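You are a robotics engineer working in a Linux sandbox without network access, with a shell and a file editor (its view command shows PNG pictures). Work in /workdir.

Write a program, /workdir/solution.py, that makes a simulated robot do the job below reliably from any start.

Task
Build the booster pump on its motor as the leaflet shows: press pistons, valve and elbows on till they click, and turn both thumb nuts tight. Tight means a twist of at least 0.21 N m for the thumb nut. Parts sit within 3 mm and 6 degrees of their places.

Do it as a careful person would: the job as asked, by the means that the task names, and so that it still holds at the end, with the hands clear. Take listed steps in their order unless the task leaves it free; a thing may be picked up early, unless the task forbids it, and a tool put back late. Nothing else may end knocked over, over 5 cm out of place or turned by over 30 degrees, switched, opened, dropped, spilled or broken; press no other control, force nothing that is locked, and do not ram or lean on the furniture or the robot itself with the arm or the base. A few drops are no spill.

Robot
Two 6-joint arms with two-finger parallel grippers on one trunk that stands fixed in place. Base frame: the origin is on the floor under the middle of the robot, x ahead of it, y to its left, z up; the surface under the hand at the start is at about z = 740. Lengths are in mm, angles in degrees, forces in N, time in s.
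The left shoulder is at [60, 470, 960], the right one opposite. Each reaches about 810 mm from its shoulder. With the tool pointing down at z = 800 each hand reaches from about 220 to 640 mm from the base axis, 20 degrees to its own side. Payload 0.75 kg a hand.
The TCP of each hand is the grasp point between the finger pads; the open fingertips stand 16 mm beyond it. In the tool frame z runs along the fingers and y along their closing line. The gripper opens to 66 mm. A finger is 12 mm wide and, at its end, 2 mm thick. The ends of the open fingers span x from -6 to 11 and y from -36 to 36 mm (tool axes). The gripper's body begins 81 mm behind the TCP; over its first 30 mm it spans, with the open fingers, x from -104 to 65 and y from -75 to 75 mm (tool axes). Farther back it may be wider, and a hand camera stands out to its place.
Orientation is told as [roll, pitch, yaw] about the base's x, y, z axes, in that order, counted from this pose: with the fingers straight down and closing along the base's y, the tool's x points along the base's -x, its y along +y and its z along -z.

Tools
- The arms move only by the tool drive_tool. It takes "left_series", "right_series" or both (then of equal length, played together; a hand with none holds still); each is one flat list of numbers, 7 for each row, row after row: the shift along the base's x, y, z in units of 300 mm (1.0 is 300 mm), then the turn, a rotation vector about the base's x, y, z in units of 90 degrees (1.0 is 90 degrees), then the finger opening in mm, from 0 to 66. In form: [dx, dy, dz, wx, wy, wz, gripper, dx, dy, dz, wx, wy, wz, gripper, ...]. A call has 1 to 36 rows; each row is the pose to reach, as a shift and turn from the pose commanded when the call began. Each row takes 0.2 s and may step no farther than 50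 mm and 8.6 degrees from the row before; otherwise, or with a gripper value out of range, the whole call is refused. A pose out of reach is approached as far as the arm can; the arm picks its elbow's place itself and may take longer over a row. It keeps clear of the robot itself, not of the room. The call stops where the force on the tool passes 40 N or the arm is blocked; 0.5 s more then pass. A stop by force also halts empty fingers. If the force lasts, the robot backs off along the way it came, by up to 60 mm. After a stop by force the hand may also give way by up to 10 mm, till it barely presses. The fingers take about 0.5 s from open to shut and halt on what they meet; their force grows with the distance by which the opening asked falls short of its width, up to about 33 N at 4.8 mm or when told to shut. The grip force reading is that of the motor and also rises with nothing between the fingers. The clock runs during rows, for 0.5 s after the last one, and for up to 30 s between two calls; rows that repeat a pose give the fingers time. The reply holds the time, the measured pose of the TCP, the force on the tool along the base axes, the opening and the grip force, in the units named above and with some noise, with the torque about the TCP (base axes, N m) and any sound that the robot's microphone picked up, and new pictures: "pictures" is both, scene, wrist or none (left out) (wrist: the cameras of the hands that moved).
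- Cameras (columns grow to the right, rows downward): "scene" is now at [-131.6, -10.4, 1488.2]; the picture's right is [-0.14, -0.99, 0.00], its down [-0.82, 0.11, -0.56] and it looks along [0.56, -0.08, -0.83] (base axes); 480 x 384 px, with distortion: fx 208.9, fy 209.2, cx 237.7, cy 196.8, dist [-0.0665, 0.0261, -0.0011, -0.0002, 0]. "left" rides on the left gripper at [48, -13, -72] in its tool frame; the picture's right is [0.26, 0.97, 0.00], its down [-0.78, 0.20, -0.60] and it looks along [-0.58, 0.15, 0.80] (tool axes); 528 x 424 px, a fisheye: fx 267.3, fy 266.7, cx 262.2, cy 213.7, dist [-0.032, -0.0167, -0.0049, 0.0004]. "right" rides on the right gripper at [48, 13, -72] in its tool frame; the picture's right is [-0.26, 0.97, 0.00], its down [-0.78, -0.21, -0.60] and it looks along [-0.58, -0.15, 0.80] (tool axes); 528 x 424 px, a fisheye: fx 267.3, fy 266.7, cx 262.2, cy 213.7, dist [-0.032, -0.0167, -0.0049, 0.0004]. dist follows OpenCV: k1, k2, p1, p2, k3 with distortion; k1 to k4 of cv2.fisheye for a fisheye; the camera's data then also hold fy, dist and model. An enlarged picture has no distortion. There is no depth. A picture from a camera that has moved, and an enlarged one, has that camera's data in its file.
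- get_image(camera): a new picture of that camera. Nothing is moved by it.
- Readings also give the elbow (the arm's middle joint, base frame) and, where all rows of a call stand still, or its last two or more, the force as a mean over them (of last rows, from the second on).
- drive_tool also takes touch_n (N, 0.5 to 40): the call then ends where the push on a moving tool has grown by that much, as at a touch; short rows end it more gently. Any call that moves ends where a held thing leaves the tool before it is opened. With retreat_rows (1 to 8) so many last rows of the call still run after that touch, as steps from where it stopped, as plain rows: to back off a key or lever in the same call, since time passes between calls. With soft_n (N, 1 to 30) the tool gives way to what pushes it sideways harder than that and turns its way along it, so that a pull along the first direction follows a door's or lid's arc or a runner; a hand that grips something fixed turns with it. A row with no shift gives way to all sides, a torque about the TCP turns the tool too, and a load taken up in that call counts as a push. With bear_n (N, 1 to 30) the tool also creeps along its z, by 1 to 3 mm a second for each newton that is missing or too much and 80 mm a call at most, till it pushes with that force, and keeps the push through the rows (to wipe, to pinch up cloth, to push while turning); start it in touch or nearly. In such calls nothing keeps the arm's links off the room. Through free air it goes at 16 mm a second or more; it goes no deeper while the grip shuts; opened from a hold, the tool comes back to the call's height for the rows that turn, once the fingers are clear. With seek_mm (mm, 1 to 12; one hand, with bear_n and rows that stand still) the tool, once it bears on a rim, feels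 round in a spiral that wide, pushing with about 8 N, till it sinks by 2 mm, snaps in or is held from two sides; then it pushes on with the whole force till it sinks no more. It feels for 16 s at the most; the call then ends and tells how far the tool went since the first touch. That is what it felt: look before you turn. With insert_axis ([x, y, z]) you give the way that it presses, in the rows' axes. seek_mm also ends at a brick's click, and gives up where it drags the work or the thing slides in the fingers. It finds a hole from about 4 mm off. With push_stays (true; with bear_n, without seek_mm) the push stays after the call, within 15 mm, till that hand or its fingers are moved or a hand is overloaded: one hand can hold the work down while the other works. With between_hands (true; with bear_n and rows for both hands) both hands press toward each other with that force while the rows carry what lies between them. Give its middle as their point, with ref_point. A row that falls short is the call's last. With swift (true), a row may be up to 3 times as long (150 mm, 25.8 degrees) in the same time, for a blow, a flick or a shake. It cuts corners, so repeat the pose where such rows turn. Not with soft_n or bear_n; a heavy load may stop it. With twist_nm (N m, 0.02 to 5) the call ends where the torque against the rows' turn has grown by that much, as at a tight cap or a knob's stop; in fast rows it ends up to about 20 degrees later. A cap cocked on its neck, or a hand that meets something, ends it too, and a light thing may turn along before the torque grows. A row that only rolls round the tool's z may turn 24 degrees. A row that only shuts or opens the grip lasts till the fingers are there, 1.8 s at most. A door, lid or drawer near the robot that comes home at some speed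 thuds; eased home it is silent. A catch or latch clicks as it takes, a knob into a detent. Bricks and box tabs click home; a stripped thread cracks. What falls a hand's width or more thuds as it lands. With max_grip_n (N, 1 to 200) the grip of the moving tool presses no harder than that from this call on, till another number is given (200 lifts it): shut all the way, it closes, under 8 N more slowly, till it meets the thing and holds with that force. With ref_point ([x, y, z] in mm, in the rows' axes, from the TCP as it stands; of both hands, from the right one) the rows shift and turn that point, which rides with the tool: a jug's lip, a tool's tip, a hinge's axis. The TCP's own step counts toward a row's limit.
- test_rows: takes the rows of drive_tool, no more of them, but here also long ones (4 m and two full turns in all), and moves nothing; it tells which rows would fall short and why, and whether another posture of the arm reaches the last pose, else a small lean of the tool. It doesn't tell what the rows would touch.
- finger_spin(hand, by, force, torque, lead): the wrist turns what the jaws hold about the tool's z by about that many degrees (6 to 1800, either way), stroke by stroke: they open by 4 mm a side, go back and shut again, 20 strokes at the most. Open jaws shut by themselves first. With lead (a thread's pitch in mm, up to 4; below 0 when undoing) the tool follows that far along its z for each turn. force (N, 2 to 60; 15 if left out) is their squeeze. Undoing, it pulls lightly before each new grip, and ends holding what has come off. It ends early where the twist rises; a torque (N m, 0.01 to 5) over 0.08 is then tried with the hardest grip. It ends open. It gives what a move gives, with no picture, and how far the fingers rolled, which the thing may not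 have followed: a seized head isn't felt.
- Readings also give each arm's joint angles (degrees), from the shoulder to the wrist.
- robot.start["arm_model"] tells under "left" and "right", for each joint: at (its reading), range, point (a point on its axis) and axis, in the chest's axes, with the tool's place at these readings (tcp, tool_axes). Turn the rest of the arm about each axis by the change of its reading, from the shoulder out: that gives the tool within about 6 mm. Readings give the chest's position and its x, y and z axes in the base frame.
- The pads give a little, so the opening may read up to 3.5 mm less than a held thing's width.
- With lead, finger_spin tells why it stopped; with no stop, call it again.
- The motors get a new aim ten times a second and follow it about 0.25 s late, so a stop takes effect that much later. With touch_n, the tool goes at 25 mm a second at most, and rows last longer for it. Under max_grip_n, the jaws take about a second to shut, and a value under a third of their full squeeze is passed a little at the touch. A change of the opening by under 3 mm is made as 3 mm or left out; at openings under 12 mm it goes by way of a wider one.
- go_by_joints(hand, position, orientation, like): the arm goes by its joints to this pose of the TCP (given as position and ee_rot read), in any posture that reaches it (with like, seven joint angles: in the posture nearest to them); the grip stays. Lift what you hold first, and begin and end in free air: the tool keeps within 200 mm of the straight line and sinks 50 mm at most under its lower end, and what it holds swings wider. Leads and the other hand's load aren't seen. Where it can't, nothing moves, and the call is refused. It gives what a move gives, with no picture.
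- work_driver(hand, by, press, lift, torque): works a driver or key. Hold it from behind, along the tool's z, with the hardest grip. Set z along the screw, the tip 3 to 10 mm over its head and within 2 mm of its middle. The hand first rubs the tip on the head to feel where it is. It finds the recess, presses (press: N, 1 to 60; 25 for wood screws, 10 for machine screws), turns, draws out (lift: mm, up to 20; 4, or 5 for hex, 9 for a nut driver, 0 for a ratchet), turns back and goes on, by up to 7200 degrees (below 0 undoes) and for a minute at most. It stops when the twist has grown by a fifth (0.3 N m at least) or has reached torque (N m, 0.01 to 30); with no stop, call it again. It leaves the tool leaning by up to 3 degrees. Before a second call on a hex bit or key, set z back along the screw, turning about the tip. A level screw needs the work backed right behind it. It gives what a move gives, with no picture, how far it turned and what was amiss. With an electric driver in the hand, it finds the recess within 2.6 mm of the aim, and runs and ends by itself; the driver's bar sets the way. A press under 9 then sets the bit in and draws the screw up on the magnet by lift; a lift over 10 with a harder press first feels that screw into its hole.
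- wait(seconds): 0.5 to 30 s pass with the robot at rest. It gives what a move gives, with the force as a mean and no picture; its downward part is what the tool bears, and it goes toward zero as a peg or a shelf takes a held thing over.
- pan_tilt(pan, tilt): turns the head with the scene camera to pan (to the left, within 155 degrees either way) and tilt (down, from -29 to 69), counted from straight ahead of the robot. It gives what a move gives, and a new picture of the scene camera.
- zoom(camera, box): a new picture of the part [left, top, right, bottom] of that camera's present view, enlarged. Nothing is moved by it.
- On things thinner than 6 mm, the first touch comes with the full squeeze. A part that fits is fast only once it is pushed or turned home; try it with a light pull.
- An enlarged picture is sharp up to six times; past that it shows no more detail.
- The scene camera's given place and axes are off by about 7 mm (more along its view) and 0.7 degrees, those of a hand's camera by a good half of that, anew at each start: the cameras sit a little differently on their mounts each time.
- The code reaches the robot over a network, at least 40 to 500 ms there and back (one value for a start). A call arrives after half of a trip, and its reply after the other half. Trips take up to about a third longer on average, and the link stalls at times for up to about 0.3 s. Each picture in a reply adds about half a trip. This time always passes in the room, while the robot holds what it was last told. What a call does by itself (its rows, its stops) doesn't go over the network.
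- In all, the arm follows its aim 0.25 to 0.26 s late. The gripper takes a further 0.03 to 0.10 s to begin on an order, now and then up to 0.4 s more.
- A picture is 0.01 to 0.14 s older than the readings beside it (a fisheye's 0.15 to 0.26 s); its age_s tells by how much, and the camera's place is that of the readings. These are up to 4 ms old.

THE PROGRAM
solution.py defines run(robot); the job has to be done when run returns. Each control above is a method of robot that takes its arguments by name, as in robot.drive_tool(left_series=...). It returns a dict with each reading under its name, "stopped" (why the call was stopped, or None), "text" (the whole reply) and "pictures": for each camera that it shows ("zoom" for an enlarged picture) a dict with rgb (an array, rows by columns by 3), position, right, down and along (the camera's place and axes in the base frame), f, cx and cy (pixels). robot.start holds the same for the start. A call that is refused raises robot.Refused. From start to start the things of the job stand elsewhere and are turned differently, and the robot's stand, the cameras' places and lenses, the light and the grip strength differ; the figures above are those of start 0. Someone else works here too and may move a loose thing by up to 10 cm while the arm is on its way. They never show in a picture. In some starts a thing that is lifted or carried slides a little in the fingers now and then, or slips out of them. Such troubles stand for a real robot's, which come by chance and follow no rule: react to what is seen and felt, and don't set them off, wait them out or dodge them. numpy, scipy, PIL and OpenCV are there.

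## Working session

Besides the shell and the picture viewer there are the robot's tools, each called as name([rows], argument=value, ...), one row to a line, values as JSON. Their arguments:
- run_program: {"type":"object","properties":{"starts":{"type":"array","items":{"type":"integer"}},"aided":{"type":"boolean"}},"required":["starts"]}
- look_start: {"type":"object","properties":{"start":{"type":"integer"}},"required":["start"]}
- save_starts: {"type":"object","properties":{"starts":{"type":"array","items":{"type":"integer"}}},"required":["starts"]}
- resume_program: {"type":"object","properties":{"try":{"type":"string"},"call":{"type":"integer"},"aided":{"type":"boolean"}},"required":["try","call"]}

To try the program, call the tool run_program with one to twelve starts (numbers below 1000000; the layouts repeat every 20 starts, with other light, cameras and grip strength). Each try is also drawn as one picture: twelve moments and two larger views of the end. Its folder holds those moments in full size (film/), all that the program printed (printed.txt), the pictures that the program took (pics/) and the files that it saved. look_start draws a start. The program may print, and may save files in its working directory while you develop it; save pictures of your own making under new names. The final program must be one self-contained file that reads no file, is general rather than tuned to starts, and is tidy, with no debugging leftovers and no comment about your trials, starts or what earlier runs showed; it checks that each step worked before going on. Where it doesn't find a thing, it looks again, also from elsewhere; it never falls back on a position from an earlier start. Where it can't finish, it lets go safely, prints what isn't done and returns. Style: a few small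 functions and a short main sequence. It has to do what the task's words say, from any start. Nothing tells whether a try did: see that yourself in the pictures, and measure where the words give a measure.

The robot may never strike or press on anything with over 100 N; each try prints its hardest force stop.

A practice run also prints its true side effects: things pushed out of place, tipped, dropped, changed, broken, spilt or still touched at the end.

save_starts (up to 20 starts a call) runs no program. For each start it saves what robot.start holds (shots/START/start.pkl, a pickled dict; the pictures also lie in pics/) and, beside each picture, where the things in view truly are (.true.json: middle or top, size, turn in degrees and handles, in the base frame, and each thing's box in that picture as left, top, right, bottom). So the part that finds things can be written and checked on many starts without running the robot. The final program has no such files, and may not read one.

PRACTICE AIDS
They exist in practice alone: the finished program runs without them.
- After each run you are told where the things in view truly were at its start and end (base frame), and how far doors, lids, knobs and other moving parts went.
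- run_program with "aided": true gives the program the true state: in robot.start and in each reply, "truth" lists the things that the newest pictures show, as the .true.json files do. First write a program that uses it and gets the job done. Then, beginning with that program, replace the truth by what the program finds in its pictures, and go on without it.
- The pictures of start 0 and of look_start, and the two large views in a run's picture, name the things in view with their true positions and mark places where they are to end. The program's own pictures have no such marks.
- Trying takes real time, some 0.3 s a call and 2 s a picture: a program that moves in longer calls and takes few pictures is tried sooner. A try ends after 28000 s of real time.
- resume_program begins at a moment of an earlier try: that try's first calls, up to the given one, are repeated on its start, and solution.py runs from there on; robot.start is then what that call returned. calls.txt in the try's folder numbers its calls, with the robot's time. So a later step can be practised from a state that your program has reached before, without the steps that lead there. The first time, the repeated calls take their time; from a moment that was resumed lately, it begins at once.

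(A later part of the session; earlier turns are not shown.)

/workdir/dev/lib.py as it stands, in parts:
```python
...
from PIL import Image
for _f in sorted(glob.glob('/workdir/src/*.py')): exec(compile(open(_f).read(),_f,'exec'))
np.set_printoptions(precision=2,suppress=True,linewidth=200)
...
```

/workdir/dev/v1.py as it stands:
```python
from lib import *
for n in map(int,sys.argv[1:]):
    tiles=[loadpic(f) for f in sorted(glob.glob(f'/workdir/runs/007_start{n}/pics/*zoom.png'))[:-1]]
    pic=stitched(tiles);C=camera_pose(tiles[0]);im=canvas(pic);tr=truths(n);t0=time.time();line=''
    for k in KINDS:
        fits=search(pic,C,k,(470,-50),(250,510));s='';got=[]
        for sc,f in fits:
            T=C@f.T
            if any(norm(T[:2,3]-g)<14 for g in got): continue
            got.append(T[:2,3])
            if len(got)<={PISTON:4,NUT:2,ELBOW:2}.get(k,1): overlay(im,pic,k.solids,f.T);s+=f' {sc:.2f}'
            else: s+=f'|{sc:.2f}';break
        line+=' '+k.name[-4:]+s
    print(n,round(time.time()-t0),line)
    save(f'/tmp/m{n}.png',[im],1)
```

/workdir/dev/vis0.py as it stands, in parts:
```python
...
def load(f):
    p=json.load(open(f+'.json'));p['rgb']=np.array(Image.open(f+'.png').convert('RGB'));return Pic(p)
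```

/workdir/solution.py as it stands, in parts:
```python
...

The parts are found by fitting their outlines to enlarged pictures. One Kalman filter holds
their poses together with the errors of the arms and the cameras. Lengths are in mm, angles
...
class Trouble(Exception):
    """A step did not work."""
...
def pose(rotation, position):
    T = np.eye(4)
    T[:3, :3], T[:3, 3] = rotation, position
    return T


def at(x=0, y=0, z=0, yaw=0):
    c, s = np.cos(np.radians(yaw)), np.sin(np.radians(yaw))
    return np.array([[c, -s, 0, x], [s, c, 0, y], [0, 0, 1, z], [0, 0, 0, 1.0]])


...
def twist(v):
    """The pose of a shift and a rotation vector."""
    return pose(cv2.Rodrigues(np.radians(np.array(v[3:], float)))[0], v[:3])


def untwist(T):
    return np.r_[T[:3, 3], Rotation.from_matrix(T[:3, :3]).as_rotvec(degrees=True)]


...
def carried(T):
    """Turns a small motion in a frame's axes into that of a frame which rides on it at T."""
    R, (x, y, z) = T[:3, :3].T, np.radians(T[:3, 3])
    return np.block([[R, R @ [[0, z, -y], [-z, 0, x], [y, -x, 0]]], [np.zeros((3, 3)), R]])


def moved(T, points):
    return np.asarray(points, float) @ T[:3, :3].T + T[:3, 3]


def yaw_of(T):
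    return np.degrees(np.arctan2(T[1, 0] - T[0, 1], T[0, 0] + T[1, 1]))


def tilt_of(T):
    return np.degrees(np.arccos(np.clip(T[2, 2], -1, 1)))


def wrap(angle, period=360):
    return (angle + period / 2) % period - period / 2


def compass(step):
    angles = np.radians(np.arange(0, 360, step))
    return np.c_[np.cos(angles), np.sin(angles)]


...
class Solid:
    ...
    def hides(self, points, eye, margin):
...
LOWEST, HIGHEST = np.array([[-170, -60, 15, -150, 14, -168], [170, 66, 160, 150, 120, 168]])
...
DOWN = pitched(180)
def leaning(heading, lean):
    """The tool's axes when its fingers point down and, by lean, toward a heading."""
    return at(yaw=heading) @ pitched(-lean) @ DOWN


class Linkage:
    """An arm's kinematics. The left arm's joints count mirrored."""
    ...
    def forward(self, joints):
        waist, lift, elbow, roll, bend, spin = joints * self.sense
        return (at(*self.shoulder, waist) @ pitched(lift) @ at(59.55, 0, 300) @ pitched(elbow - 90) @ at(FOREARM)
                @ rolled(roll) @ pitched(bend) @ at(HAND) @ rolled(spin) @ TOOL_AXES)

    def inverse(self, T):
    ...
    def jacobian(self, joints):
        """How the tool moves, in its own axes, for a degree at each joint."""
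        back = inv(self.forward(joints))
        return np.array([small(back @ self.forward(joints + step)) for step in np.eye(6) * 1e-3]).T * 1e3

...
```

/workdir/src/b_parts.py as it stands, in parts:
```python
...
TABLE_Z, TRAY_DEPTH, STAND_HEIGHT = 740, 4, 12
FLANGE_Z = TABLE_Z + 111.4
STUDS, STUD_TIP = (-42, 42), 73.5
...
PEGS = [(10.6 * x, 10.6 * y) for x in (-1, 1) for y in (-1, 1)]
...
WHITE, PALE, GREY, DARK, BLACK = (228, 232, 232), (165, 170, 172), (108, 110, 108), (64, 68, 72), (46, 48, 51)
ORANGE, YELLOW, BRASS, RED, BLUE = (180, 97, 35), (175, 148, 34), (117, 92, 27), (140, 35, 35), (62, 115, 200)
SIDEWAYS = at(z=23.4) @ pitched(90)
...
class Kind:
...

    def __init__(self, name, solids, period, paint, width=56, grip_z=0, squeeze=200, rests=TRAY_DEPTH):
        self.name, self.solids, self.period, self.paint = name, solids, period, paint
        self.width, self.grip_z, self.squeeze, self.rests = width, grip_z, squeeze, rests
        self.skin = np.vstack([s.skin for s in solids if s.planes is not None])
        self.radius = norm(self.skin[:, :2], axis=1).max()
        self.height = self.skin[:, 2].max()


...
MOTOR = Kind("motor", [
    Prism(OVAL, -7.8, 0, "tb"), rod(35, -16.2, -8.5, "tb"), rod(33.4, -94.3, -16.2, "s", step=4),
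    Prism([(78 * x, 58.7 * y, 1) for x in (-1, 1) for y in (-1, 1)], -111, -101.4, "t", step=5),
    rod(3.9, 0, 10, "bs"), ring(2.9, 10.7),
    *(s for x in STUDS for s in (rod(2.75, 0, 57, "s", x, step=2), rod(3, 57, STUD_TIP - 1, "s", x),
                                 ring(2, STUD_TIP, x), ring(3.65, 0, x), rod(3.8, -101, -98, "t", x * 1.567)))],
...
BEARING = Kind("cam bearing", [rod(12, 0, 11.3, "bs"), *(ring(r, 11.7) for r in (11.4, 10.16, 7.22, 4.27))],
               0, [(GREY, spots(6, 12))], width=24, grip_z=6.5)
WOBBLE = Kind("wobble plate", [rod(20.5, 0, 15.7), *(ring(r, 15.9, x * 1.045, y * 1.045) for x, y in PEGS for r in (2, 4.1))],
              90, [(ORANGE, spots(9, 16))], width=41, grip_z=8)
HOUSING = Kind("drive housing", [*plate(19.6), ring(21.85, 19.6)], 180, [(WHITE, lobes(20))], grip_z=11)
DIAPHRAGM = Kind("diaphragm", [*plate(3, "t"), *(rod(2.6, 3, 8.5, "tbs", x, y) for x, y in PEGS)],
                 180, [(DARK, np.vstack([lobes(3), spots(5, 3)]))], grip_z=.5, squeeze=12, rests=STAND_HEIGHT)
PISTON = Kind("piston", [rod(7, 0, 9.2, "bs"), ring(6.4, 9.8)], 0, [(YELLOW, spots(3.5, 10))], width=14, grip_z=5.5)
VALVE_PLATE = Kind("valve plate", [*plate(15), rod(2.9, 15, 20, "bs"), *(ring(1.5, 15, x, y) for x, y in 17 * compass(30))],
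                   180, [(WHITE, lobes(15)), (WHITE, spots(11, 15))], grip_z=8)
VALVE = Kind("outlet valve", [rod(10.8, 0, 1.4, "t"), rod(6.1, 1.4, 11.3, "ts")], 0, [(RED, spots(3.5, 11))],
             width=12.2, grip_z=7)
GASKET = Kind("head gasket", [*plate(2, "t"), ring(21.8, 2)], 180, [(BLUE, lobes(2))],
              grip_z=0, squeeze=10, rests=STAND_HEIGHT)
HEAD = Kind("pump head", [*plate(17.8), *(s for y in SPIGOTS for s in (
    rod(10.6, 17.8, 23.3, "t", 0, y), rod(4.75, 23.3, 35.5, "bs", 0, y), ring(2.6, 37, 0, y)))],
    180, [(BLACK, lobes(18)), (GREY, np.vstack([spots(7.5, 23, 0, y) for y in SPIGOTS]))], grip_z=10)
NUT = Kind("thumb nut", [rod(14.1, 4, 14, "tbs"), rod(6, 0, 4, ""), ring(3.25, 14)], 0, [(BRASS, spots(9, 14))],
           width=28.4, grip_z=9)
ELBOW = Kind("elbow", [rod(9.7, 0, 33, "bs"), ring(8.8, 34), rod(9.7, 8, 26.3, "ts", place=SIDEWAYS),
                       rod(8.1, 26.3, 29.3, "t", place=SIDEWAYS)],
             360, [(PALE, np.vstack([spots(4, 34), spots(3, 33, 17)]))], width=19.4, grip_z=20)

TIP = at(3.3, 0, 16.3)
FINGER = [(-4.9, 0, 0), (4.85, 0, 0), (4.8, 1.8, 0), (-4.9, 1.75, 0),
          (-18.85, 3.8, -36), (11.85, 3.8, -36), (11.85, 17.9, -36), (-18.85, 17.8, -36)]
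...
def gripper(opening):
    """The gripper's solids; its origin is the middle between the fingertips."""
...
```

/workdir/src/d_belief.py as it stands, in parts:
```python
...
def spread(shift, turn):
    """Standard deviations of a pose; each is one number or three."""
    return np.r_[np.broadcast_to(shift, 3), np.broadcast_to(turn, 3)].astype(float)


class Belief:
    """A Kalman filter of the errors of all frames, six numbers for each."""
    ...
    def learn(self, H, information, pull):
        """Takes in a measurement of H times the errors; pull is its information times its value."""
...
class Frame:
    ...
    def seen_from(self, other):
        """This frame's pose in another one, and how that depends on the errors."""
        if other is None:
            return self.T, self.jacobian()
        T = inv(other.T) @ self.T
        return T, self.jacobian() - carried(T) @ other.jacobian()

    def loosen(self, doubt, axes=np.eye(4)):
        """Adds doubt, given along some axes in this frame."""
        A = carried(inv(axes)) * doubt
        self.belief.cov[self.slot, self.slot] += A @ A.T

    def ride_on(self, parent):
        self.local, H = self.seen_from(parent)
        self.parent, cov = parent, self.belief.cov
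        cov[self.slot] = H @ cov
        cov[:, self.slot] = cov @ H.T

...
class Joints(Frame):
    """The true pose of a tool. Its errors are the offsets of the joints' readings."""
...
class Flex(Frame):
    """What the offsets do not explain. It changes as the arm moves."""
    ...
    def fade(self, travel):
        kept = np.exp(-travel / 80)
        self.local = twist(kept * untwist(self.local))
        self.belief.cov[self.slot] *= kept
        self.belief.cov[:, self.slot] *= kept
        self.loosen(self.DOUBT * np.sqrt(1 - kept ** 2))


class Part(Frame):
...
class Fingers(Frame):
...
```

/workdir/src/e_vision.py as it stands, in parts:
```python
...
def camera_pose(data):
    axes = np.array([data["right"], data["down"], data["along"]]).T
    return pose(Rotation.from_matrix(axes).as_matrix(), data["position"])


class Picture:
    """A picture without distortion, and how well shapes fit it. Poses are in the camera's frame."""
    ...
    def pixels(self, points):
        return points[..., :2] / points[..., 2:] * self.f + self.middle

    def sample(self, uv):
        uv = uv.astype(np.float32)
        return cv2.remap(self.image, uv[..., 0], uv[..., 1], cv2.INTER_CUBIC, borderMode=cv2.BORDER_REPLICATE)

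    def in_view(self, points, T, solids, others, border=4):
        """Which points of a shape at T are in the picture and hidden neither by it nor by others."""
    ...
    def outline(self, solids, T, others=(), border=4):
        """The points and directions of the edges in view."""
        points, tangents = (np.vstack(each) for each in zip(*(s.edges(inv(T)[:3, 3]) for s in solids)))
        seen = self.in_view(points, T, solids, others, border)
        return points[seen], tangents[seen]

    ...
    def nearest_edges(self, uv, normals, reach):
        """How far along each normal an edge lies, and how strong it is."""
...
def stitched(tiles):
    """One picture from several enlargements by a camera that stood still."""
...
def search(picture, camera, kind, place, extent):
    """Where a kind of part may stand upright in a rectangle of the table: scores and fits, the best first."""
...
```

View /tmp/a.png

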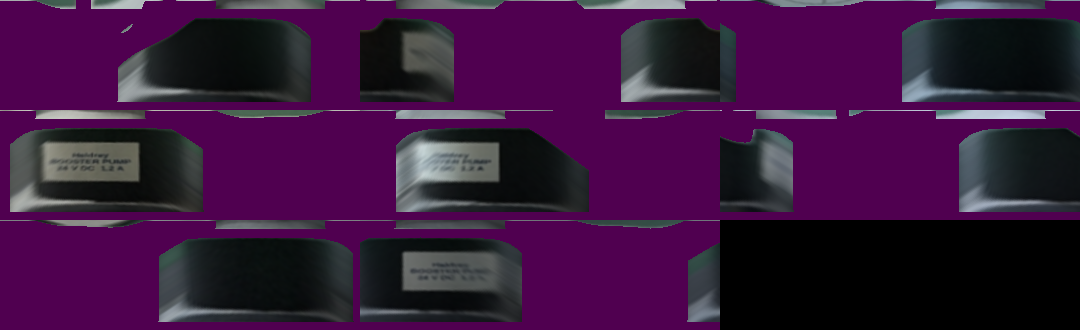

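```bash
cd /workdir && sed -i 's/(140, 35, 35)/(145, 46, 42)/' src/b_parts.py && cat > src/f_robot.py <<'E'
# ---------------------------------------------------------------- cameras and arms

class Camera(Frame):
    def __init__(self, rig, name, parent, local, doubt):
        super().__init__(rig.belief, parent, local, doubt)
        self.rig, self.name, lens = rig, name, rig.robot.start["pictures"][name]
        self.size = np.array(lens["rgb"].shape[1::-1])
        self.matrix = np.array([[lens["f"], 0, lens["cx"]], [0, lens["fy"], lens["cy"]], [0, 0, 1]])
        self.dist, self.fisheye = np.array(lens["dist"], float), lens["model"] == "fisheye"

    def frame_around(self, points):
        """The corners of the part of the plain picture that shows some points."""
        ahead = moved(inv(self.T), points)[None]
        ahead[..., 2] = np.maximum(ahead[..., 2], 10)
        project = cv2.fisheye.projectPoints if self.fisheye else cv2.projectPoints
        uv = project(ahead, np.zeros(3), np.zeros(3), self.matrix, self.dist)[0].reshape(-1, 2)
        return np.clip(uv.min(0), 0, self.size), np.clip(uv.max(0), 0, self.size)

    def zoom(self, middle, size):
        corner = np.clip(middle - size / 2, 0, self.size - size)
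        return self.rig.robot.zoom(camera=self.name, box=np.r_[corner, corner + size].tolist())["pictures"]["zoom"]

    def picture(self, points, border=10):
        low, high = self.frame_around(points)
        tile = self.zoom((low + high) / 2, np.full(2, np.clip((high - low).max() + 2 * border, 90, 400)))
        return Picture(tile["rgb"], tile["f"], tile["cx"], tile["cy"])

    def panorama(self, points):
        low, high = self.frame_around(points)
        size = self.size / 4.8
        counts = np.maximum(np.ceil((high - low) / (.92 * size)), 1).astype(int)
        return stitched([self.zoom(low + (high - low) * (np.array(cell) + .5) / counts, size) for cell in np.ndindex(*counts)])


class Arm:
    """An arm and its hand. Friction holds each joint back by its play, and weight shifts it by its sag."""
    PLAY = np.array([.15, .6, .35, .2, .28, .2])
    NO_STEP = np.array([.025, .03, .05, .15, .08, .25])
    STIFFNESS = np.array([5, 5.5, 6, 2, 2.7, 1])

    def __init__(self, rig, side):
        start = rig.robot.start
        self.rig, self.side = rig, side
        self.linkage = Linkage(np.add(start["arm_model"][side]["point"][1], start["chest position"]).round())
        self.joints = Joints(rig.belief, self.linkage)
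        self.wrist = Flex(rig.belief, self.joints)
        self.fingers = Fingers(rig.belief, self.wrist)
        mount = inv(self.read_pose(start)) @ camera_pose(start["pictures"][side])
        self.camera = Camera(rig, side, self.wrist, mount, spread(3, .45))
        self.take(start)
        self.command, self.opening, self.held = self.joints.read, 66, None
        self.play, self.sag, self.way = self.PLAY, np.zeros(6), np.zeros(6)

    def read_pose(self, reply):
        turn = Rotation.from_euler("xyz", reply[self.side + "_ee_rot"], degrees=True)
        return pose(turn.as_matrix(), reply[self.side + "_position"]) @ DOWN

    def take(self, reply):
        before, self.joints.read = self.joints.read, self.linkage.inverse(self.read_pose(reply))
        self.wrist.fade(1 + 4 * norm(self.joints.read - before))
        self.force, self.torque = np.array(reply[self.side + "_ft_force"]), np.array(reply[self.side + "_torque"])
        self.fingers.opening = reply[self.side + "_opening"]

    def joints_for(self, frame, T):
        """The readings at which a frame that rides on the hand is at T."""
        return self.linkage.inverse(T @ inv(frame.T) @ self.joints.T) - self.joints.offsets

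    def send(self, aims, **options):
        """Commands some joint positions in turn; tells whether the call ran through."""
        steps = [self.command]
        for aim in aims:
            change = untwist(inv(self.linkage.forward(steps[-1])) @ self.linkage.forward(aim))
            count = int(max(norm(change[:3]) / 36, norm(change[3:]) / 7, abs(aim - steps[-1]).max() / 9)) + 1
            steps += list(np.linspace(steps[-1], aim, count + 1)[1:])
        for first in range(1, len(steps), 24):
            origin, poses = self.linkage.forward(self.command), [self.linkage.forward(q) for q in steps[first:first + 24]]
            rows = [[*(T - origin)[:3, 3] / 300, *untwist(T @ inv(origin))[3:] / 90, self.opening] for T in poses]
            reply = self.rig.call("drive_tool", **{self.side + "_series": np.ravel(rows).tolist()}, **options)
            self.command = steps[first:first + 24][-1]
            if reply["stopped"] or "out of reach" in reply["text"]:
                self.command = self.joints.read
                return False
        return True

    def follow(self, path, free=True, **options):
        """Goes through some joint readings, commanding ahead of them by what each joint will lag."""
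        start = anchor = self.joints.read
        aims, way = [], np.zeros(6)
        for joints in path:
            moving = abs(joints - anchor) > self.NO_STEP
            way, anchor = np.where(moving, np.sign(joints - anchor), way), np.where(moving, joints, anchor)
            aims.append(joints - np.where(way, self.sag - way * self.play, start - self.command))
        done = self.send(aims, **options)
        if done and free:
            miss = np.where(way, self.joints.read - self.command - self.sag + way * self.play, 0)
            short = norm(self.joints.read - start) < 6
            wider = np.clip(self.play - .2 * way * miss * (short & (way == -self.way)), .3 * self.PLAY, 3 * self.PLAY) - self.play
            self.play, self.sag = self.play + wider, self.sag + (.75 if short else 1) * miss + way * wider
        self.way = np.where(way, way, self.way)
        return done

    def line_to(self, frame, T, speed=20):
        """The joint readings along a straight line of a frame that rides on the hand; it slows toward the end."""
        here = frame.T
        change = untwist(inv(here) @ T)
        length = max(norm(change[:3]), 4 * norm(change[3:]))
        shares = 1 - np.linspace(1, 0, int(1.5 * length / speed) + 2 + (length > 6))[1:] ** 1.5
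        return [self.joints_for(frame, here @ twist(share * change)) for share in shares]

    def swing_to(self, frame, T):
        """Like line_to, but by the joints, and nowhere lower than the straight line."""
        start, goal, here = self.joints.read, self.joints_for(frame, T), frame.T
        on_hand, path = inv(self.joints.T) @ here, []
        count = int(max(norm((T - here)[:3, 3]) / 22, abs(goal - start).max() / 5)) + 3
        for share in (1 - np.cos(np.linspace(0, np.pi, count + 1)[1:])) / 2:
            joints = start + share * (goal - start)
            there = self.linkage.forward(joints + self.joints.offsets) @ on_hand
            sunk = here[2, 3] + share * (T - here)[2, 3] - there[2, 3]
            raised = self.joints_for(frame, at(z=max(sunk, 0)) @ there)
            path.append(raised if within_limits(raised) else joints)
        return path

    def go(self, frame, T, swing=False):
        if not self.follow(self.swing_to(frame, T) if swing else self.line_to(frame, T)):
            raise Trouble(f"the {self.side} arm was stopped")

    def settle(self, frame, T, within=.35, tries=8):
        """Corrects till a frame that rides on the hand is at T; its height counts less."""
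        for _ in range(tries):
            off = untwist(inv(T) @ frame.T)
            aside = (frame.T - T)[:3, 3]
            if max(norm(aside[:2]), abs(aside[2]) / 3.5, norm(off[3:]) / 2) < within:
                return
            self.go(frame, T)

    def grip(self, opening, squeeze=200):
        self.opening = opening
        self.send([self.command] * (2 if opening else 4), max_grip_n=squeeze)


def within_limits(joints):
    return ((joints > LOWEST) & (joints < HIGHEST)).all()


E
cat > src/g_rig.py <<'E'
# ---------------------------------------------------------------- seeing

SORTS = {BEARING: 1, WOBBLE: 1, HOUSING: 1, DIAPHRAGM: 1, PISTON: 4, VALVE_PLATE: 1, VALVE: 1, GASKET: 1, HEAD: 1, NUT: 2, ELBOW: 2}
BENCH = (470, -50), (250, 510)
FITS = .5


def corners_of(middle, half):
    return np.array(list(itertools.product(*zip(np.subtract(middle, half), np.add(middle, half)))))


class Rig:
    """The robot, with all that it believes of itself and the parts."""

    def __init__(self, robot):
        self.robot, self.belief, self.parts, self.heard = robot, Belief(), [], ""
        self.left, self.right = self.arms = Arm(self, "left"), Arm(self, "right")
        self.scene = Camera(self, "scene", None, camera_pose(robot.start["pictures"]["scene"]), spread((6, 6, 9), .6))
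        self.motor = None

    def call(self, tool, **arguments):
        reply = getattr(self.robot, tool)(**arguments)
        for arm in self.arms:
            arm.take(reply)
        self.heard += " click" * reply["text"].count("click")
        return reply

    def other(self, arm):
        return self.left if arm is self.right else self.right

    def hiders(self, camera, thing):
        """What may stand between a camera and a thing."""
        view, place = inv(camera.T), thing.T[:3, 3]
        return [(view @ other.T, other.solids, .8 if isinstance(other, Fingers) else -.25)
                for other in self.parts + [arm.fingers for arm in self.arms]
                if other is not thing and norm(other.T[:3, 3] - place) < (400 if isinstance(other, Fingers) else 130)]

    def locate(self, picture, camera, thing, least=FITS):
        """Fits a thing to a picture and takes that in, if it fits."""
        T, H = thing.seen_from(camera)
        fit = picture.fit(thing.solids, T, H @ self.belief.cov @ H.T + np.diag(spread(.1, .05) ** 2), self.hiders(camera, thing))
        if fit.merit >= least:
            self.belief.learn(H, fit.information, fit.pull)
        return fit.merit >= least

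    def doubt(self, camera, thing):
        """By how many mm a thing may lie beside where a camera expects it."""
        H = thing.seen_from(camera)[1][:3]
        return np.sqrt(np.trace(H @ self.belief.cov @ H.T))


def spot_parts(rig, picture, camera, wanted, place, extent):
    """Searches a picture for so many parts of each kind; gives their kinds and poses."""
    found = sorted(((score, kind, fit.T) for kind in wanted for score, fit in search(picture, camera.T, kind, place, extent)),
                   key=lambda each: -each[0])
    taken, spotted = [(part.kind, inv(camera.T) @ part.T) for part in rig.parts], []
    for score, kind, T in found:
        middle = moved(T, [[0, 0, kind.height / 2]])
        ray = middle * 1.2
        covered = any(s.hides(moved(inv(at_other), ray), inv(at_other)[:3, 3], 2)[0] for other, at_other in taken for s in other.solids)
        if score > .35 and not covered and sum(each is kind for each, _ in spotted) < wanted[kind]:
            taken.append((kind, T))
            there = camera.T @ T
            ray = there[:3, 3] - camera.T[:3, 3]
            spot = there[:3, 3] + ray * (TABLE_Z + kind.rests - there[2, 3]) / ray[2]
            spotted.append((kind, at(*spot, yaw_of(there))))
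    return spotted


def survey(rig):
    """Finds the motor and all the parts with the scene camera."""
    picture = rig.scene.panorama(corners_of((*BENCH[0], TABLE_Z + 25), (*BENCH[1], 25)))
    for wanted in ({MOTOR: 1}, SORTS):
        for kind, T in spot_parts(rig, picture, rig.scene, wanted, *BENCH):
            part = Part(rig.belief, kind, T)
            part.loosen(spread((15, 15, .5), (.15, .15, 4)))
            rig.parts.append(part)
            rig.locate(picture, rig.scene, part)
    rig.motor = rig.parts[0]
    rig.label = label_side(picture, rig.scene, rig.motor)
    rig.overview = picture


def label_side(picture, camera, motor):
    """Evidence that the label is on the motor's -y side (above 0) or opposite (below 0)."""
    T, votes = motor.seen_from(camera)[0], 0
    eye = inv(T)[:2, 3]
    for side, angle in itertools.product((-1, 1), np.radians(np.arange(-36, 37, 6))):
        outward = side * np.array([np.sin(angle), -np.cos(angle)])
        points = np.array([[*outward * 33.8, z] for z in (-38, -44, -60, -66, -78, -84)])
        if outward @ eye > .5 * norm(eye) and picture.in_view(points, T, motor.solids, ()).all():
            light = picture.sample(picture.pixels(moved(T, points))[None])[0].mean(1) + 10
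            votes += side * np.clip(np.log(np.median(light[:4]) / light[4:].mean()) - .45, -.45, .45)
    return votes


def viewpoint(arm, target, turn, leans, distances):
    """A pose of the fingertips from which the hand's camera looks past them at a point."""
    mount = arm.camera.seen_from(arm.fingers)[0]
    for distance, lean in itertools.product(distances, leans):
        axes = leaning(arm.linkage.heading(target) + turn, lean)
        T = at(*target) @ axes @ at(*-moved(mount, np.array([0, -.28, .96]) * distance))
        if strain(arm, T) < 5:
            return T
    raise Trouble(f"the {arm.side} hand finds no place to look from")


def calibrate(rig, arm):
    """Learns the errors of an arm and its camera from the motor and the hand's own fingers."""
    camera, motor = arm.camera, rig.motor
    rig.locate(camera.picture(moved(arm.fingers.T, corners_of((0, 0, -14), (12, 42, 18)))), camera, arm.fingers, .4)
    seen = 0
    for turn, leans in ((0, (20, 30, 40, 50)), (-35, (5, 15, 25, 40, 55)), (35, (25, 35, 45, 55)), (0, (45, 55)), (20, (10, 25, 40, 55))):
        travel(rig, arm, arm.fingers, viewpoint(arm, moved(motor.T, [0, 0, 0]), turn, leans, (270, 320, 380, 450)))
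        half = 2 * rig.doubt(camera, motor)
        picture = camera.picture(moved(motor.T, corners_of((0, 0, -10), (45 + half, 35 + half, 80 + half))))
        if rig.locate(picture, camera, motor):
            seen += 1
            rig.label += label_side(picture, camera, motor)
        if seen == 4:
            return
    if seen < 2:
        raise Trouble(f"the {arm.side} hand's camera does not find the motor")


E
cat > src/h_plan.py <<'E'
# ---------------------------------------------------------------- planning

CLEAR_Z = FLANGE_Z + STUD_TIP + 20
LEANS = np.arange(0, 47, 5.)


def strain(arm, T):
    """How awkward a pose of the fingertips is for the arm; infinite where it is out of reach."""
    joints = arm.linkage.inverse(T @ inv(TIP)) - arm.joints.offsets
    if not within_limits(joints) or joints[2] < 27:
        return np.inf
    return (joints[3] / 70) ** 2 + (joints[5] / 130) ** 2 + (max(42 - joints[2], 0) / 12) ** 2 + (max(30 - joints[4], 0) / 10) ** 2


def clearance(T, opening, points):
    """How near the gripper comes to some points or the table, with its fingertips at T."""
    solids, near = gripper(opening), moved(inv(T), points)
    body = min(moved(T, solid.skin)[:, 2].min() for solid in solids[4:]) - TABLE_Z - TRAY_DEPTH - 8
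    near = near[norm(near - [0, 0, -60], axis=1) < 150]
    return min([body] + [solid.distance(near).min() for solid in solids if len(near)])


def obstacles(rig, part):
    return np.vstack([moved(other.T, other.kind.skin) for other in rig.parts if other is not part])


def cost(arm, T, rise, opening, points):
    """How badly the fingertips go to T from some way above it."""
    total = max(strain(arm, T), strain(arm, at(z=rise) @ T))
    if np.isfinite(total):
        room = clearance(T, opening, points)
        total += np.inf if room < .3 else 6 / room
    return total


def grip_pose(heading, lean, depth, contact=3.5):
    """The fingertips' pose in a part's frame, with their lowest corner at depth and their pads across its axis."""
    rim = np.vstack([np.linspace(FINGER[i], FINGER[j], 100) for i, j in ((4, 0), (0, 1), (1, 5))])
    rim = moved(leaning(0, lean), rim)
    ahead = rim[rim[:, 2] <= rim[:, 2].min() + contact, 0]
    return at(yaw=heading) @ at(-(ahead.min() + ahead.max()) / 2, 0, depth - rim[:, 2].min()) @ leaning(0, lean)


def turns(kind):
    """The turns after which a part is the same again."""
    return [at(yaw=yaw) for yaw in np.arange(0, 360, kind.period or 10)]


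def best_turn(arm, kind, T, grip, rise, opening, points):
    """The cost and the pose of the easiest of a part's like poses."""
    return min(((cost(arm, T @ turn @ grip, rise, opening, points), T @ turn) for turn in turns(kind)), key=lambda each: each[0])


def plan_grip(rig, arm, part, start, goal, depth):
    """The cost and the fingertips' pose in the part's frame of the best grip to bring it from start to goal."""
    kind, points, best = part.kind, obstacles(rig, part), (np.inf, None)
    for lean, heading in itertools.product(LEANS, kind.headings):
        grip = grip_pose(heading, lean, depth)
        total, turned = best_turn(arm, kind, start, grip, 60, kind.ajar + 5, points)
        total += (lean / 30) ** 2 + (wrap(heading, 90) / 25) ** 2 * (kind.period > 90)
        if total < best[0]:
            total += best_turn(arm, kind, goal, grip, max(CLEAR_Z + 10 - goal[2, 3], 30) if goal[2, 3] > 800 else 50, kind.ajar, points)[0]
            best = min(best, (total, inv(start) @ turned @ grip), key=lambda each: each[0])
    return best


def travel(rig, arm, frame, T):
    """Brings a frame that rides on the hand to T, over the parts and round or over the motor."""
    def floor(place):
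        away = norm(place[:2] - rig.motor.T[:2, 3]) if rig.motor else np.inf
        return np.interp(away, (135, 230), (CLEAR_Z, TABLE_Z + 62))

    start = frame.T
    if start[2, 3] < floor(start[:3, 3]) - 8:
        arm.go(frame, at(z=floor(start[:3, 3]) - start[2, 3]) @ start)
    start, over = frame.T, at(z=max(floor(T[:3, 3]) - T[2, 3], 0)) @ T
    on_hand, path = inv(arm.joints.T) @ start, []
    for joints in arm.swing_to(frame, over):
        there = arm.linkage.forward(joints + arm.joints.offsets) @ on_hand
        path.append(arm.joints_for(frame, at(z=max(floor(there[:3, 3]) - there[2, 3], 0)) @ there))
    if not arm.follow(path):
        raise Trouble(f"the {arm.side} arm was stopped")
    if over[2, 3] > T[2, 3]:
        arm.go(frame, T)


def park(rig, arm):
    travel(rig, arm, arm.fingers, at(380, arm.linkage.shoulder[1], 990) @ leaning(0, 10))


def watch(rig, arm):
    """Puts a hand where its camera sees the top of the pump from the side."""
    T = viewpoint(arm, moved(rig.motor.T, [0, 0, 45]), 0, (38, 45, 52), (320, 360, 400, 450))
    if norm((T - arm.fingers.T)[:3, 3]) > 30:
        travel(rig, arm, arm.fingers, T)


E
python3 - <<'E'
s=open('/workdir/src/b_parts.py').read()
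s=s.replace('''    def __init__(self, name, solids, period, paint, width=56, grip_z=0, squeeze=200, rests=TRAY_DEPTH):
        self.name, self.solids, self.period, self.paint = name, solids, period, paint
        self.width, self.grip_z, self.squeeze, self.rests = width, grip_z, squeeze, rests
''','''    def __init__(self, name, solids, period, paint, width=56, grip_z=0, squeeze=200, rests=TRAY_DEPTH, headings=None):
        self.name, self.solids, self.period, self.paint = name, solids, period, paint
        self.width, self.grip_z, self.squeeze, self.rests = width, grip_z, squeeze, rests
        self.headings = headings or {0: [0], 90: range(0, 90, 15), 180: range(-21, 22, 7)}[period]
        self.ajar = width + 5
''')
for a,b in (('width=24, grip_z=6.5','width=24, grip_z=3'),('width=41, grip_z=8','width=41, grip_z=4'),('grip_z=11)','grip_z=6)'),('grip_z=.5,','grip_z=-4,'),('width=14, grip_z=5.5','width=14, grip_z=2.5'),
  ('grip_z=8)','grip_z=4)'),('width=12.2, grip_z=7','width=12.2, grip_z=4'),('grip_z=0, squeeze=10','grip_z=-4, squeeze=10'),('grip_z=10)','grip_z=5)'),('width=28.4, grip_z=9','width=28.4, grip_z=4'),('width=19.4, grip_z=20','width=19.4, grip_z=20,\n             headings=[h + d for h in (0, 180) for d in (-12, 0, 12)]')):
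    assert a in s,a
    s=s.replace(a,b)
open('/workdir/src/b_parts.py','w').write(s)
E
cat > src/i_skills.py <<'E'
# ---------------------------------------------------------------- picking and placing

def look_at(rig, camera, things, points, border=10):
    """Takes one picture of some points and fits some things to it; tells which of them fitted."""
    picture = camera.picture(points, border)
    return [rig.locate(picture, camera, thing, .4 if isinstance(thing, Fingers) else FITS) for thing in things]


def around(rig, camera, part):
    half = part.kind.radius + 2 + 2 * rig.doubt(camera, part)
    return moved(part.T, np.vstack([np.c_[compass(45) * half, np.full(8, z)] for z in (0, part.kind.height)]))


def pick(rig, arm, part, grip):
    kind, fingers = part.kind, arm.fingers
    arm.opening = min(kind.ajar + 5, 66)
    travel(rig, arm, fingers, at(z=50 + kind.height / 2) @ part.T @ grip)
    if not look_at(rig, arm.camera, [part], around(rig, arm.camera, part))[0]:
        raise Trouble(f"the {kind.name} is not where it was")
    arm.go(fingers, at(z=kind.height - kind.grip_z + 12) @ part.T @ grip)
    tips = moved(fingers.T, corners_of((0, 0, -6), (6, arm.opening / 2 + 3, 6)))
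    if not look_at(rig, arm.camera, [part, fingers], np.vstack([around(rig, arm.camera, part), tips]))[0]:
        raise Trouble(f"the {kind.name} is not where it was")
    arm.settle(fingers, at(z=kind.height - kind.grip_z + 5) @ part.T @ grip, .8)
    arm.go(fingers, at(z=3) @ part.T @ grip)
    arm.settle(fingers, part.T @ grip, .4)
    arm.grip(0, kind.squeeze)
    if abs(fingers.opening - kind.width + 1) > 3.5:
        raise Trouble(f"the {kind.name} is not between the fingers")
    part.ride_on(fingers)
    part.loosen(spread(.8, 1.5))
    arm.held = part
    arm.go(part, at(z=45) @ part.T)


def measure(rig, arm, part, support, goal):
    """Looks with both hands at a held part and at its place."""
    points = np.vstack([moved(part.T, part.kind.skin), moved(goal, part.kind.skin)])
    points = corners_of((points.min(0) + points.max(0)) / 2, np.ptp(points, axis=0) / 2)
    things = [part, support] + [rig.motor] * (support is not rig.motor)
    pictures = [(each.camera, each.camera.picture(points, 15)) for each in (arm, rig.other(arm))]
    return [[rig.locate(picture, camera, thing) for thing in things] for camera, picture in pictures]


def place(rig, arm, part, support, seat, entry):
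    kind = part.kind
    turn = inv(support.T @ seat) @ best_turn(arm, kind, support.T @ seat, inv(part.local), entry + 20, kind.ajar, obstacles(rig, part))[1]

    def goal(height):
        return at(z=height) @ support.T @ seat @ turn

    travel(rig, arm, part, goal(entry + 22))
    arm.settle(part, goal(entry + 12), 1.5)
    part.loosen(spread(1, 2))
    measure(rig, arm, part, support, goal(entry - kind.height))
    arm.settle(part, goal(entry + 5), .6)
    measure(rig, arm, part, support, goal(entry - kind.height))
    arm.settle(part, goal(entry + 2.5))
    rest, height = arm.force, entry + 2.5
    end = max(0, 1 - kind.grip_z)
    while height > end - 1:
        height = max(height - (2 if height > entry - 5 else 5), end - 1)
        arm.follow(arm.line_to(part, goal(height)), free=False)
        if (arm.force - rest)[2] > 6:
            break
    return goal, rest


def release(rig, arm, part, support, T):
    arm.grip(part.kind.ajar)
    arm.held = None
    part.put(support, inv(support.T) @ T, spread((.6, .6, 1), (1, 1, 1)))
    arm.go(arm.fingers, at(z=30) @ arm.fingers.T)
    look_at(rig, arm.camera, [support, part], around(rig, arm.camera, part))


def press(rig, arm, rest, most=30):
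    rig.heard = ""
    for want in (6, 10, 14, 18, 22, 26, most, most):
        J = arm.joints.T[:3, :3] @ arm.linkage.jacobian(arm.joints.read)[:3]
        torque = np.degrees(J.T @ (arm.force - rest - [0, 0, want])) / 1000
        arm.send([arm.command + torque / arm.STIFFNESS])
        if rig.heard:
            return True
    return False


def fit_part(rig, kind, support, seat, entry, clicks=False):
    part = next(p for p in rig.parts if p.kind is kind and p.parent is None)
    plans = [(*plan_grip(rig, arm, part, part.T, support.T @ seat, kind.grip_z), arm) for arm in rig.arms]
    total, grip, arm = min(plans, key=lambda each: each[0])
    if grip is None:
        raise Trouble(f"no grip for the {kind.name}")
    watch(rig, rig.other(arm))
    pick(rig, arm, part, grip)
    goal, rest = place(rig, arm, part, support, seat, entry)
    if clicks:
        press(rig, arm, rest)
        arm.follow(arm.line_to(part, part.T), free=False)
    release(rig, arm, part, support, goal(0))
    return part


E
cat > src/z_main.py <<'E'
# ---------------------------------------------------------------- the job

def prepare(rig):
    for arm in rig.arms:
        park(rig, arm)
    survey(rig)
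    for arm in rig.arms:
        calibrate(rig, arm)
        watch(rig, arm)
    if rig.label < 0:
        rig.motor.ride_on(None)
        A = carried(at(yaw=180))
        rig.motor.local = rig.motor.local @ at(yaw=180)
        rig.belief.cov[rig.motor.slot] = A @ rig.belief.cov[rig.motor.slot]
        rig.belief.cov[:, rig.motor.slot] = rig.belief.cov[:, rig.motor.slot] @ A.T


STEPS = [(BEARING, MOTOR, at(), 10.7), (WOBBLE, MOTOR, at(), 12), (HOUSING, MOTOR, at(), STUD_TIP),
         (DIAPHRAGM, MOTOR, at(z=20), STUD_TIP - 20), *((PISTON, DIAPHRAGM, at(x, y, 3), 6, True) for x, y in PEGS),
         (VALVE_PLATE, MOTOR, at(z=23), STUD_TIP - 23), (VALVE, VALVE_PLATE, at(z=15), 6, True),
         (GASKET, MOTOR, at(z=38), STUD_TIP - 38), (HEAD, MOTOR, at(z=40), STUD_TIP - 40)]


def do_step(rig, kind, on, *more):
    fit_part(rig, kind, next(p for p in rig.parts if p.kind is on), *more)


def run(robot):
    rig = Rig(robot)
    prepare(rig)
    for step in STEPS:
        do_step(rig, *step)
E
cat > dev/hooks.py <<'E'

# ================= dev hooks
import pickle, time, traceback, os, sys, io
np.set_printoptions(precision=2, suppress=True, linewidth=250)
CFG = dict(stop=99, resume=None, draw=True)
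#CFG
_S = dict(calls=0, pic=None, n=0, clock=0, t0=time.time())
_log = open('log.txt', 'w', buffering=1)
def LOG(*a): print(f"[{_S['calls']}]", *a, file=_log)
def F(v, p=1): return '(' + ' '.join(f'{x:.{p}f}' for x in np.ravel(v)) + ')'
class Rec:
    def __init__(s, robot): s.r = robot; s.start = robot.start; s.Refused = robot.Refused; s.f = open('replies.pkl', 'wb'); s.dump('start', {}, robot.start)
    def dump(s, name, kw, o):
        o2 = dict(o); o2['pictures'] = {k: {**p, 'rgb': cv2.imencode('.png', np.asarray(p['rgb']), [cv2.IMWRITE_PNG_COMPRESSION, 1])[1]} for k, p in (o.get('pictures') or {}).items()}
        pickle.dump((name, kw, o2), s.f); s.f.flush()
    def __getattr__(s, name):
        def f(**kw):
            o = getattr(s.r, name)(**kw); _S['calls'] += 1; _S['clock'] = o.get('clock', _S['clock']); s.dump(name, kw, o)
            if o.get('truth'): _S['truth'] = o['truth']
            if o.get('stopped'): LOG('STOPPED', o['stopped'])
            for k in o:
                if any(w in k for w in ('sound', 'reach', 'heard', 'short', 'micro')): LOG('KEY', k, o[k])
            for l in o['text'].split('\n'):
                if any(w in l for w in ('click', 'thud', 'crack', 'slid', 'left the')): LOG('TEXT', l)
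            return o
        return f
def wrap_(owner, name, before=None, after=None):
    g = owner if isinstance(owner, dict) else None
    if g is not None and name not in g: return
    if g is None and not hasattr(owner, name): return
    orig = g[name] if g is not None else getattr(owner, name)
    def f(*a, **k):
        b = before(*a, **k) if before else None
        r = orig(*a, **k)
        if after: after(r, b, *a, **k)
        return r
    if g is not None: g[name] = f
    else: setattr(owner, name, f)
def nm(t): return t.kind.name if hasattr(t, 'kind') else type(t).__name__
def _flush():
    if _S['pic'] is not None and CFG['draw']: cv2.imwrite(f"fit_{_S['picn']:04d}.jpg", _S['im'][..., ::-1], [cv2.IMWRITE_JPEG_QUALITY, 88])
def _overlay(pic, solids, T, others):
    if pic is not _S['pic']: _S['pic'] = pic; _S['picn'] = getattr(pic, 'number', _S['calls']); _S['im'] = pic.image.clip(0, 255).astype(np.uint8)
    P, t = pic.outline(solids, T, others)
    if len(P):
        uv, n = pic.project(P, t, T); close = max(1, .2 * pic.f / T[2, 3]); d, g = pic.nearest_edges(uv, n, 2 * close)
        for u, ok in zip(uv, (g > 0) & (abs(d) < close)): cv2.circle(_S['im'], tuple((u * 16).astype(int).tolist()), 16, (0, 255, 0) if ok else (255, 0, 0), -1, cv2.LINE_AA, 4)
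    _flush(); return len(P)
wrap_(Picture, '__init__', after=lambda r, b, s, *a, **k: setattr(s, 'number', _S['calls']))
wrap_(Picture, 'fit', after=lambda r, b, s, solids, T, cov, others=(): _S.update(fit=(r, solids, T, cov, others)))
def _loc(r, b, rig, pic, cam, thing, *a, **k):
    if 'fit' not in _S: return
    fit, solids, T, cov, others = _S.pop('fit'); n = _overlay(pic, solids, fit.T, others)
    d = untwist(inv(T) @ fit.T); d[:3] = thing.T[:3, :3] @ d[:3]
    LOG(f"  fit p{pic.number} {cam.name:5} {nm(thing):13} {'ok ' if r else 'BAD'} sh {fit.share:.2f} me {fit.merit:.2f} n {n} d", F(d), 'sd', F(np.sqrt(np.diag(cov))), f'{time.time() - b:.1f}s')
wrap_(Rig, 'locate', before=lambda *a, **k: time.time(), after=_loc)
def _line(r, b, arm, frame, T, *a, **k): _S['aim'] = (frame, T)
wrap_(Arm, 'line_to', after=_line); wrap_(Arm, 'swing_to', after=_line)
def _send(r, b, arm, aims, **k):
    s = ''
    if _S.get('aim'):
        fr, T = _S.pop('aim'); s = f"{nm(fr)} to {F(T[:3, 3])} err {F((fr.T - T)[:3, 3])} rot {F(untwist(fr.T @ inv(T))[3:])}"
    else: s = f"tips {F(arm.fingers.T[:3, 3])}"
    LOG(f"{arm.side[0].upper()} t{_S['clock']:.0f} n{len(aims)}", s, 'F', F(arm.force), 'M', F(arm.torque, 2), f'g {arm.fingers.opening}', 'q', F(arm.joints.read, 0), k or '')
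wrap_(Arm, 'send', after=_send)
G = globals()
wrap_(G, 'plan_grip', after=lambda r, b, rig, arm, part, *a, **k: LOG('plan', arm.side, nm(part), f'{r[0]:.1f}', '' if r[1] is None else f'lean {180 - tilt_of(r[1]):.0f}'))
wrap_(G, 'calibrate', after=lambda r, b, rig, arm: LOG('offsets', F(arm.joints.offsets, 2), 'label', rig.label, 'motor', F(untwist(rig.motor.T), 1)))
for _n in 'pick place release press measure travel'.split():
    wrap_(G, _n, before=lambda *a, _n=_n, **k: LOG('--', _n) if _n != 'travel' else None)
class _P(pickle.Pickler):
    def persistent_id(s, o):
        if isinstance(o, Rec): return 'robot'
        if isinstance(o, Kind): return 'K' + o.name
        if isinstance(o, type) and G.get(o.__name__) is o and o.__module__ == Rig.__module__: return 'C' + o.__name__
        if isinstance(o, list):
            for k in G.values():
                if isinstance(k, Kind) and k.solids is o: return 'S' + k.name
class _U(pickle.Unpickler):
    def persistent_load(s, i):
        if i == 'robot': return s.robot
        if i[0] == 'C': return G[i[1:]]
        k = next(k for k in G.values() if isinstance(k, Kind) and k.name == i[1:]); return k if i[0] == 'K' else k.solids
def checkpoint(rig, i):
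    if getattr(rig, 'overview', None) is not None: rig.overview.maps = {}
    with open(f'state_{i}.pkl', 'wb') as f: _P(f).dump((rig, _S['calls']))
    LOG(f'==== checkpoint {i} real {time.time() - _S["t0"]:.0f}s')
    for p in rig.parts:
        if p.parent is not None or p is rig.motor: LOG('     ', nm(p), F(untwist(inv(rig.motor.T) @ p.T if p is not rig.motor else p.T)))
def run(robot):
    robot = Rec(robot)
    try:
        if CFG['resume']:
            u = _U(open(f"/workdir/runs/{CFG['resume'][0]}/state_{CFG['resume'][1]}.pkl", 'rb')); u.robot = robot; rig, _S['calls'] = u.load(); first = CFG['resume'][1]
        else:
            rig = Rig(robot); prepare(rig); first = 0
        _S['rig'] = rig
        for i in range(first, len(STEPS) + 1):
            checkpoint(rig, i)
            if i >= min(CFG['stop'], len(STEPS)): break
            LOG('==== step', i, STEPS[i][0].name); do_step(rig, *STEPS[i])
        if 'extra' in G: extra(rig)
    except Exception as e:
        LOG(traceback.format_exc()); print('EXC', repr(e)[:300])
E
cat > dev/build.py <<'E'
"""python3 dev/build.py final | dev [cfg python] [extra file]"""
import glob,sys
s=''.join(open(f).read().rstrip('\n')+'\n\n\n' for f in sorted(glob.glob('/workdir/src/*.py'))).rstrip('\n')+'\n'
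if sys.argv[1]=='dev':
    s+=open('/workdir/dev/hooks.py').read().replace('#CFG','CFG.update(%s)'%(sys.argv[2] if len(sys.argv)>2 else ''))
    for f in sys.argv[3:]: s+=open(f).read()
compile(s,'solution.py','exec');open('/workdir/solution.py','w').write(s)
E
python3 dev/build.py dev "stop=3"
```

```text
(no output)
```

run_program(starts=[0])

```text
start 0: the program ran to its end; ended at 67 s after 19 calls; force stops 0; side effects: none; picture: runs/008_start0/film.png
truly, at the start (base frame, mm): pump motor middle [400.0, 9.0, 832.0], turned -31.0 degrees; cam bearing middle [345.0, -252.0, 750.0], turned 2.0 degrees; wobble plate middle [484.0, -285.0, 752.0], turned 2.0 degrees; drive housing middle [312.0, 335.0, 754.0], turned 1.0 degrees; diaphragm middle [314.0, 231.0, 756.0], turned 1.0 degrees; valve plate middle [438.0, 337.0, 754.0], turned 1.0 degrees; head gasket middle [440.0, 233.0, 753.0], turned 1.0 degrees; pump head middle [452.0, -212.0, 762.0], turned 2.0 degrees; piston middle [293.0, -202.0, 749.0], turned -88.0 degrees; piston middle [295.0, -254.0, 749.0], turned -88.0 degrees; piston middle [297.0, -306.0, 749.0], turned -88.0 degrees; piston middle [299.0, -358.0, 749.0], turned -88.0 degrees; outlet valve middle [343.0, -200.0, 750.0], turned -88.0 degrees; thumb nut middle [347.0, -304.0, 751.0], turned 92.0 degrees; pump elbow middle [410.0, -293.0, 761.0], turned -88.0 degrees; thumb nut middle [349.0, -356.0, 751.0], turned 92.0 degrees
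truly, at the end (base frame, mm): pump motor middle [400.0, 9.0, 832.0], turned -31.0 degrees; cam bearing middle [345.0, -252.0, 750.0], turned 2.0 degrees; wobble plate middle [484.0, -285.0, 752.0], turned 2.0 degrees; drive housing middle [312.0, 335.0, 754.0], turned 1.0 degrees; diaphragm middle [314.0, 231.0, 756.0], turned 1.0 degrees; valve plate middle [438.0, 337.0, 754.0], turned 1.0 degrees; head gasket middle [440.0, 233.0, 753.0], turned 1.0 degrees; pump head middle [452.0, -212.0, 762.0], turned 2.0 degrees; piston middle [293.0, -202.0, 749.0], turned -88.0 degrees; piston middle [295.0, -254.0, 749.0], turned -88.0 degrees; piston middle [297.0, -306.0, 749.0], turned -88.0 degrees; piston middle [299.0, -358.0, 749.0], turned -88.0 degrees; outlet valve middle [343.0, -200.0, 750.0], turned -88.0 degrees; thumb nut middle [347.0, -304.0, 751.0], turned 92.0 degrees; pump elbow middle [410.0, -293.0, 761.0], turned -88.0 degrees; thumb nut middle [349.0, -356.0, 751.0], turned 92.0 degrees
EXC Trouble("the left hand's camera does not find the motor")
```

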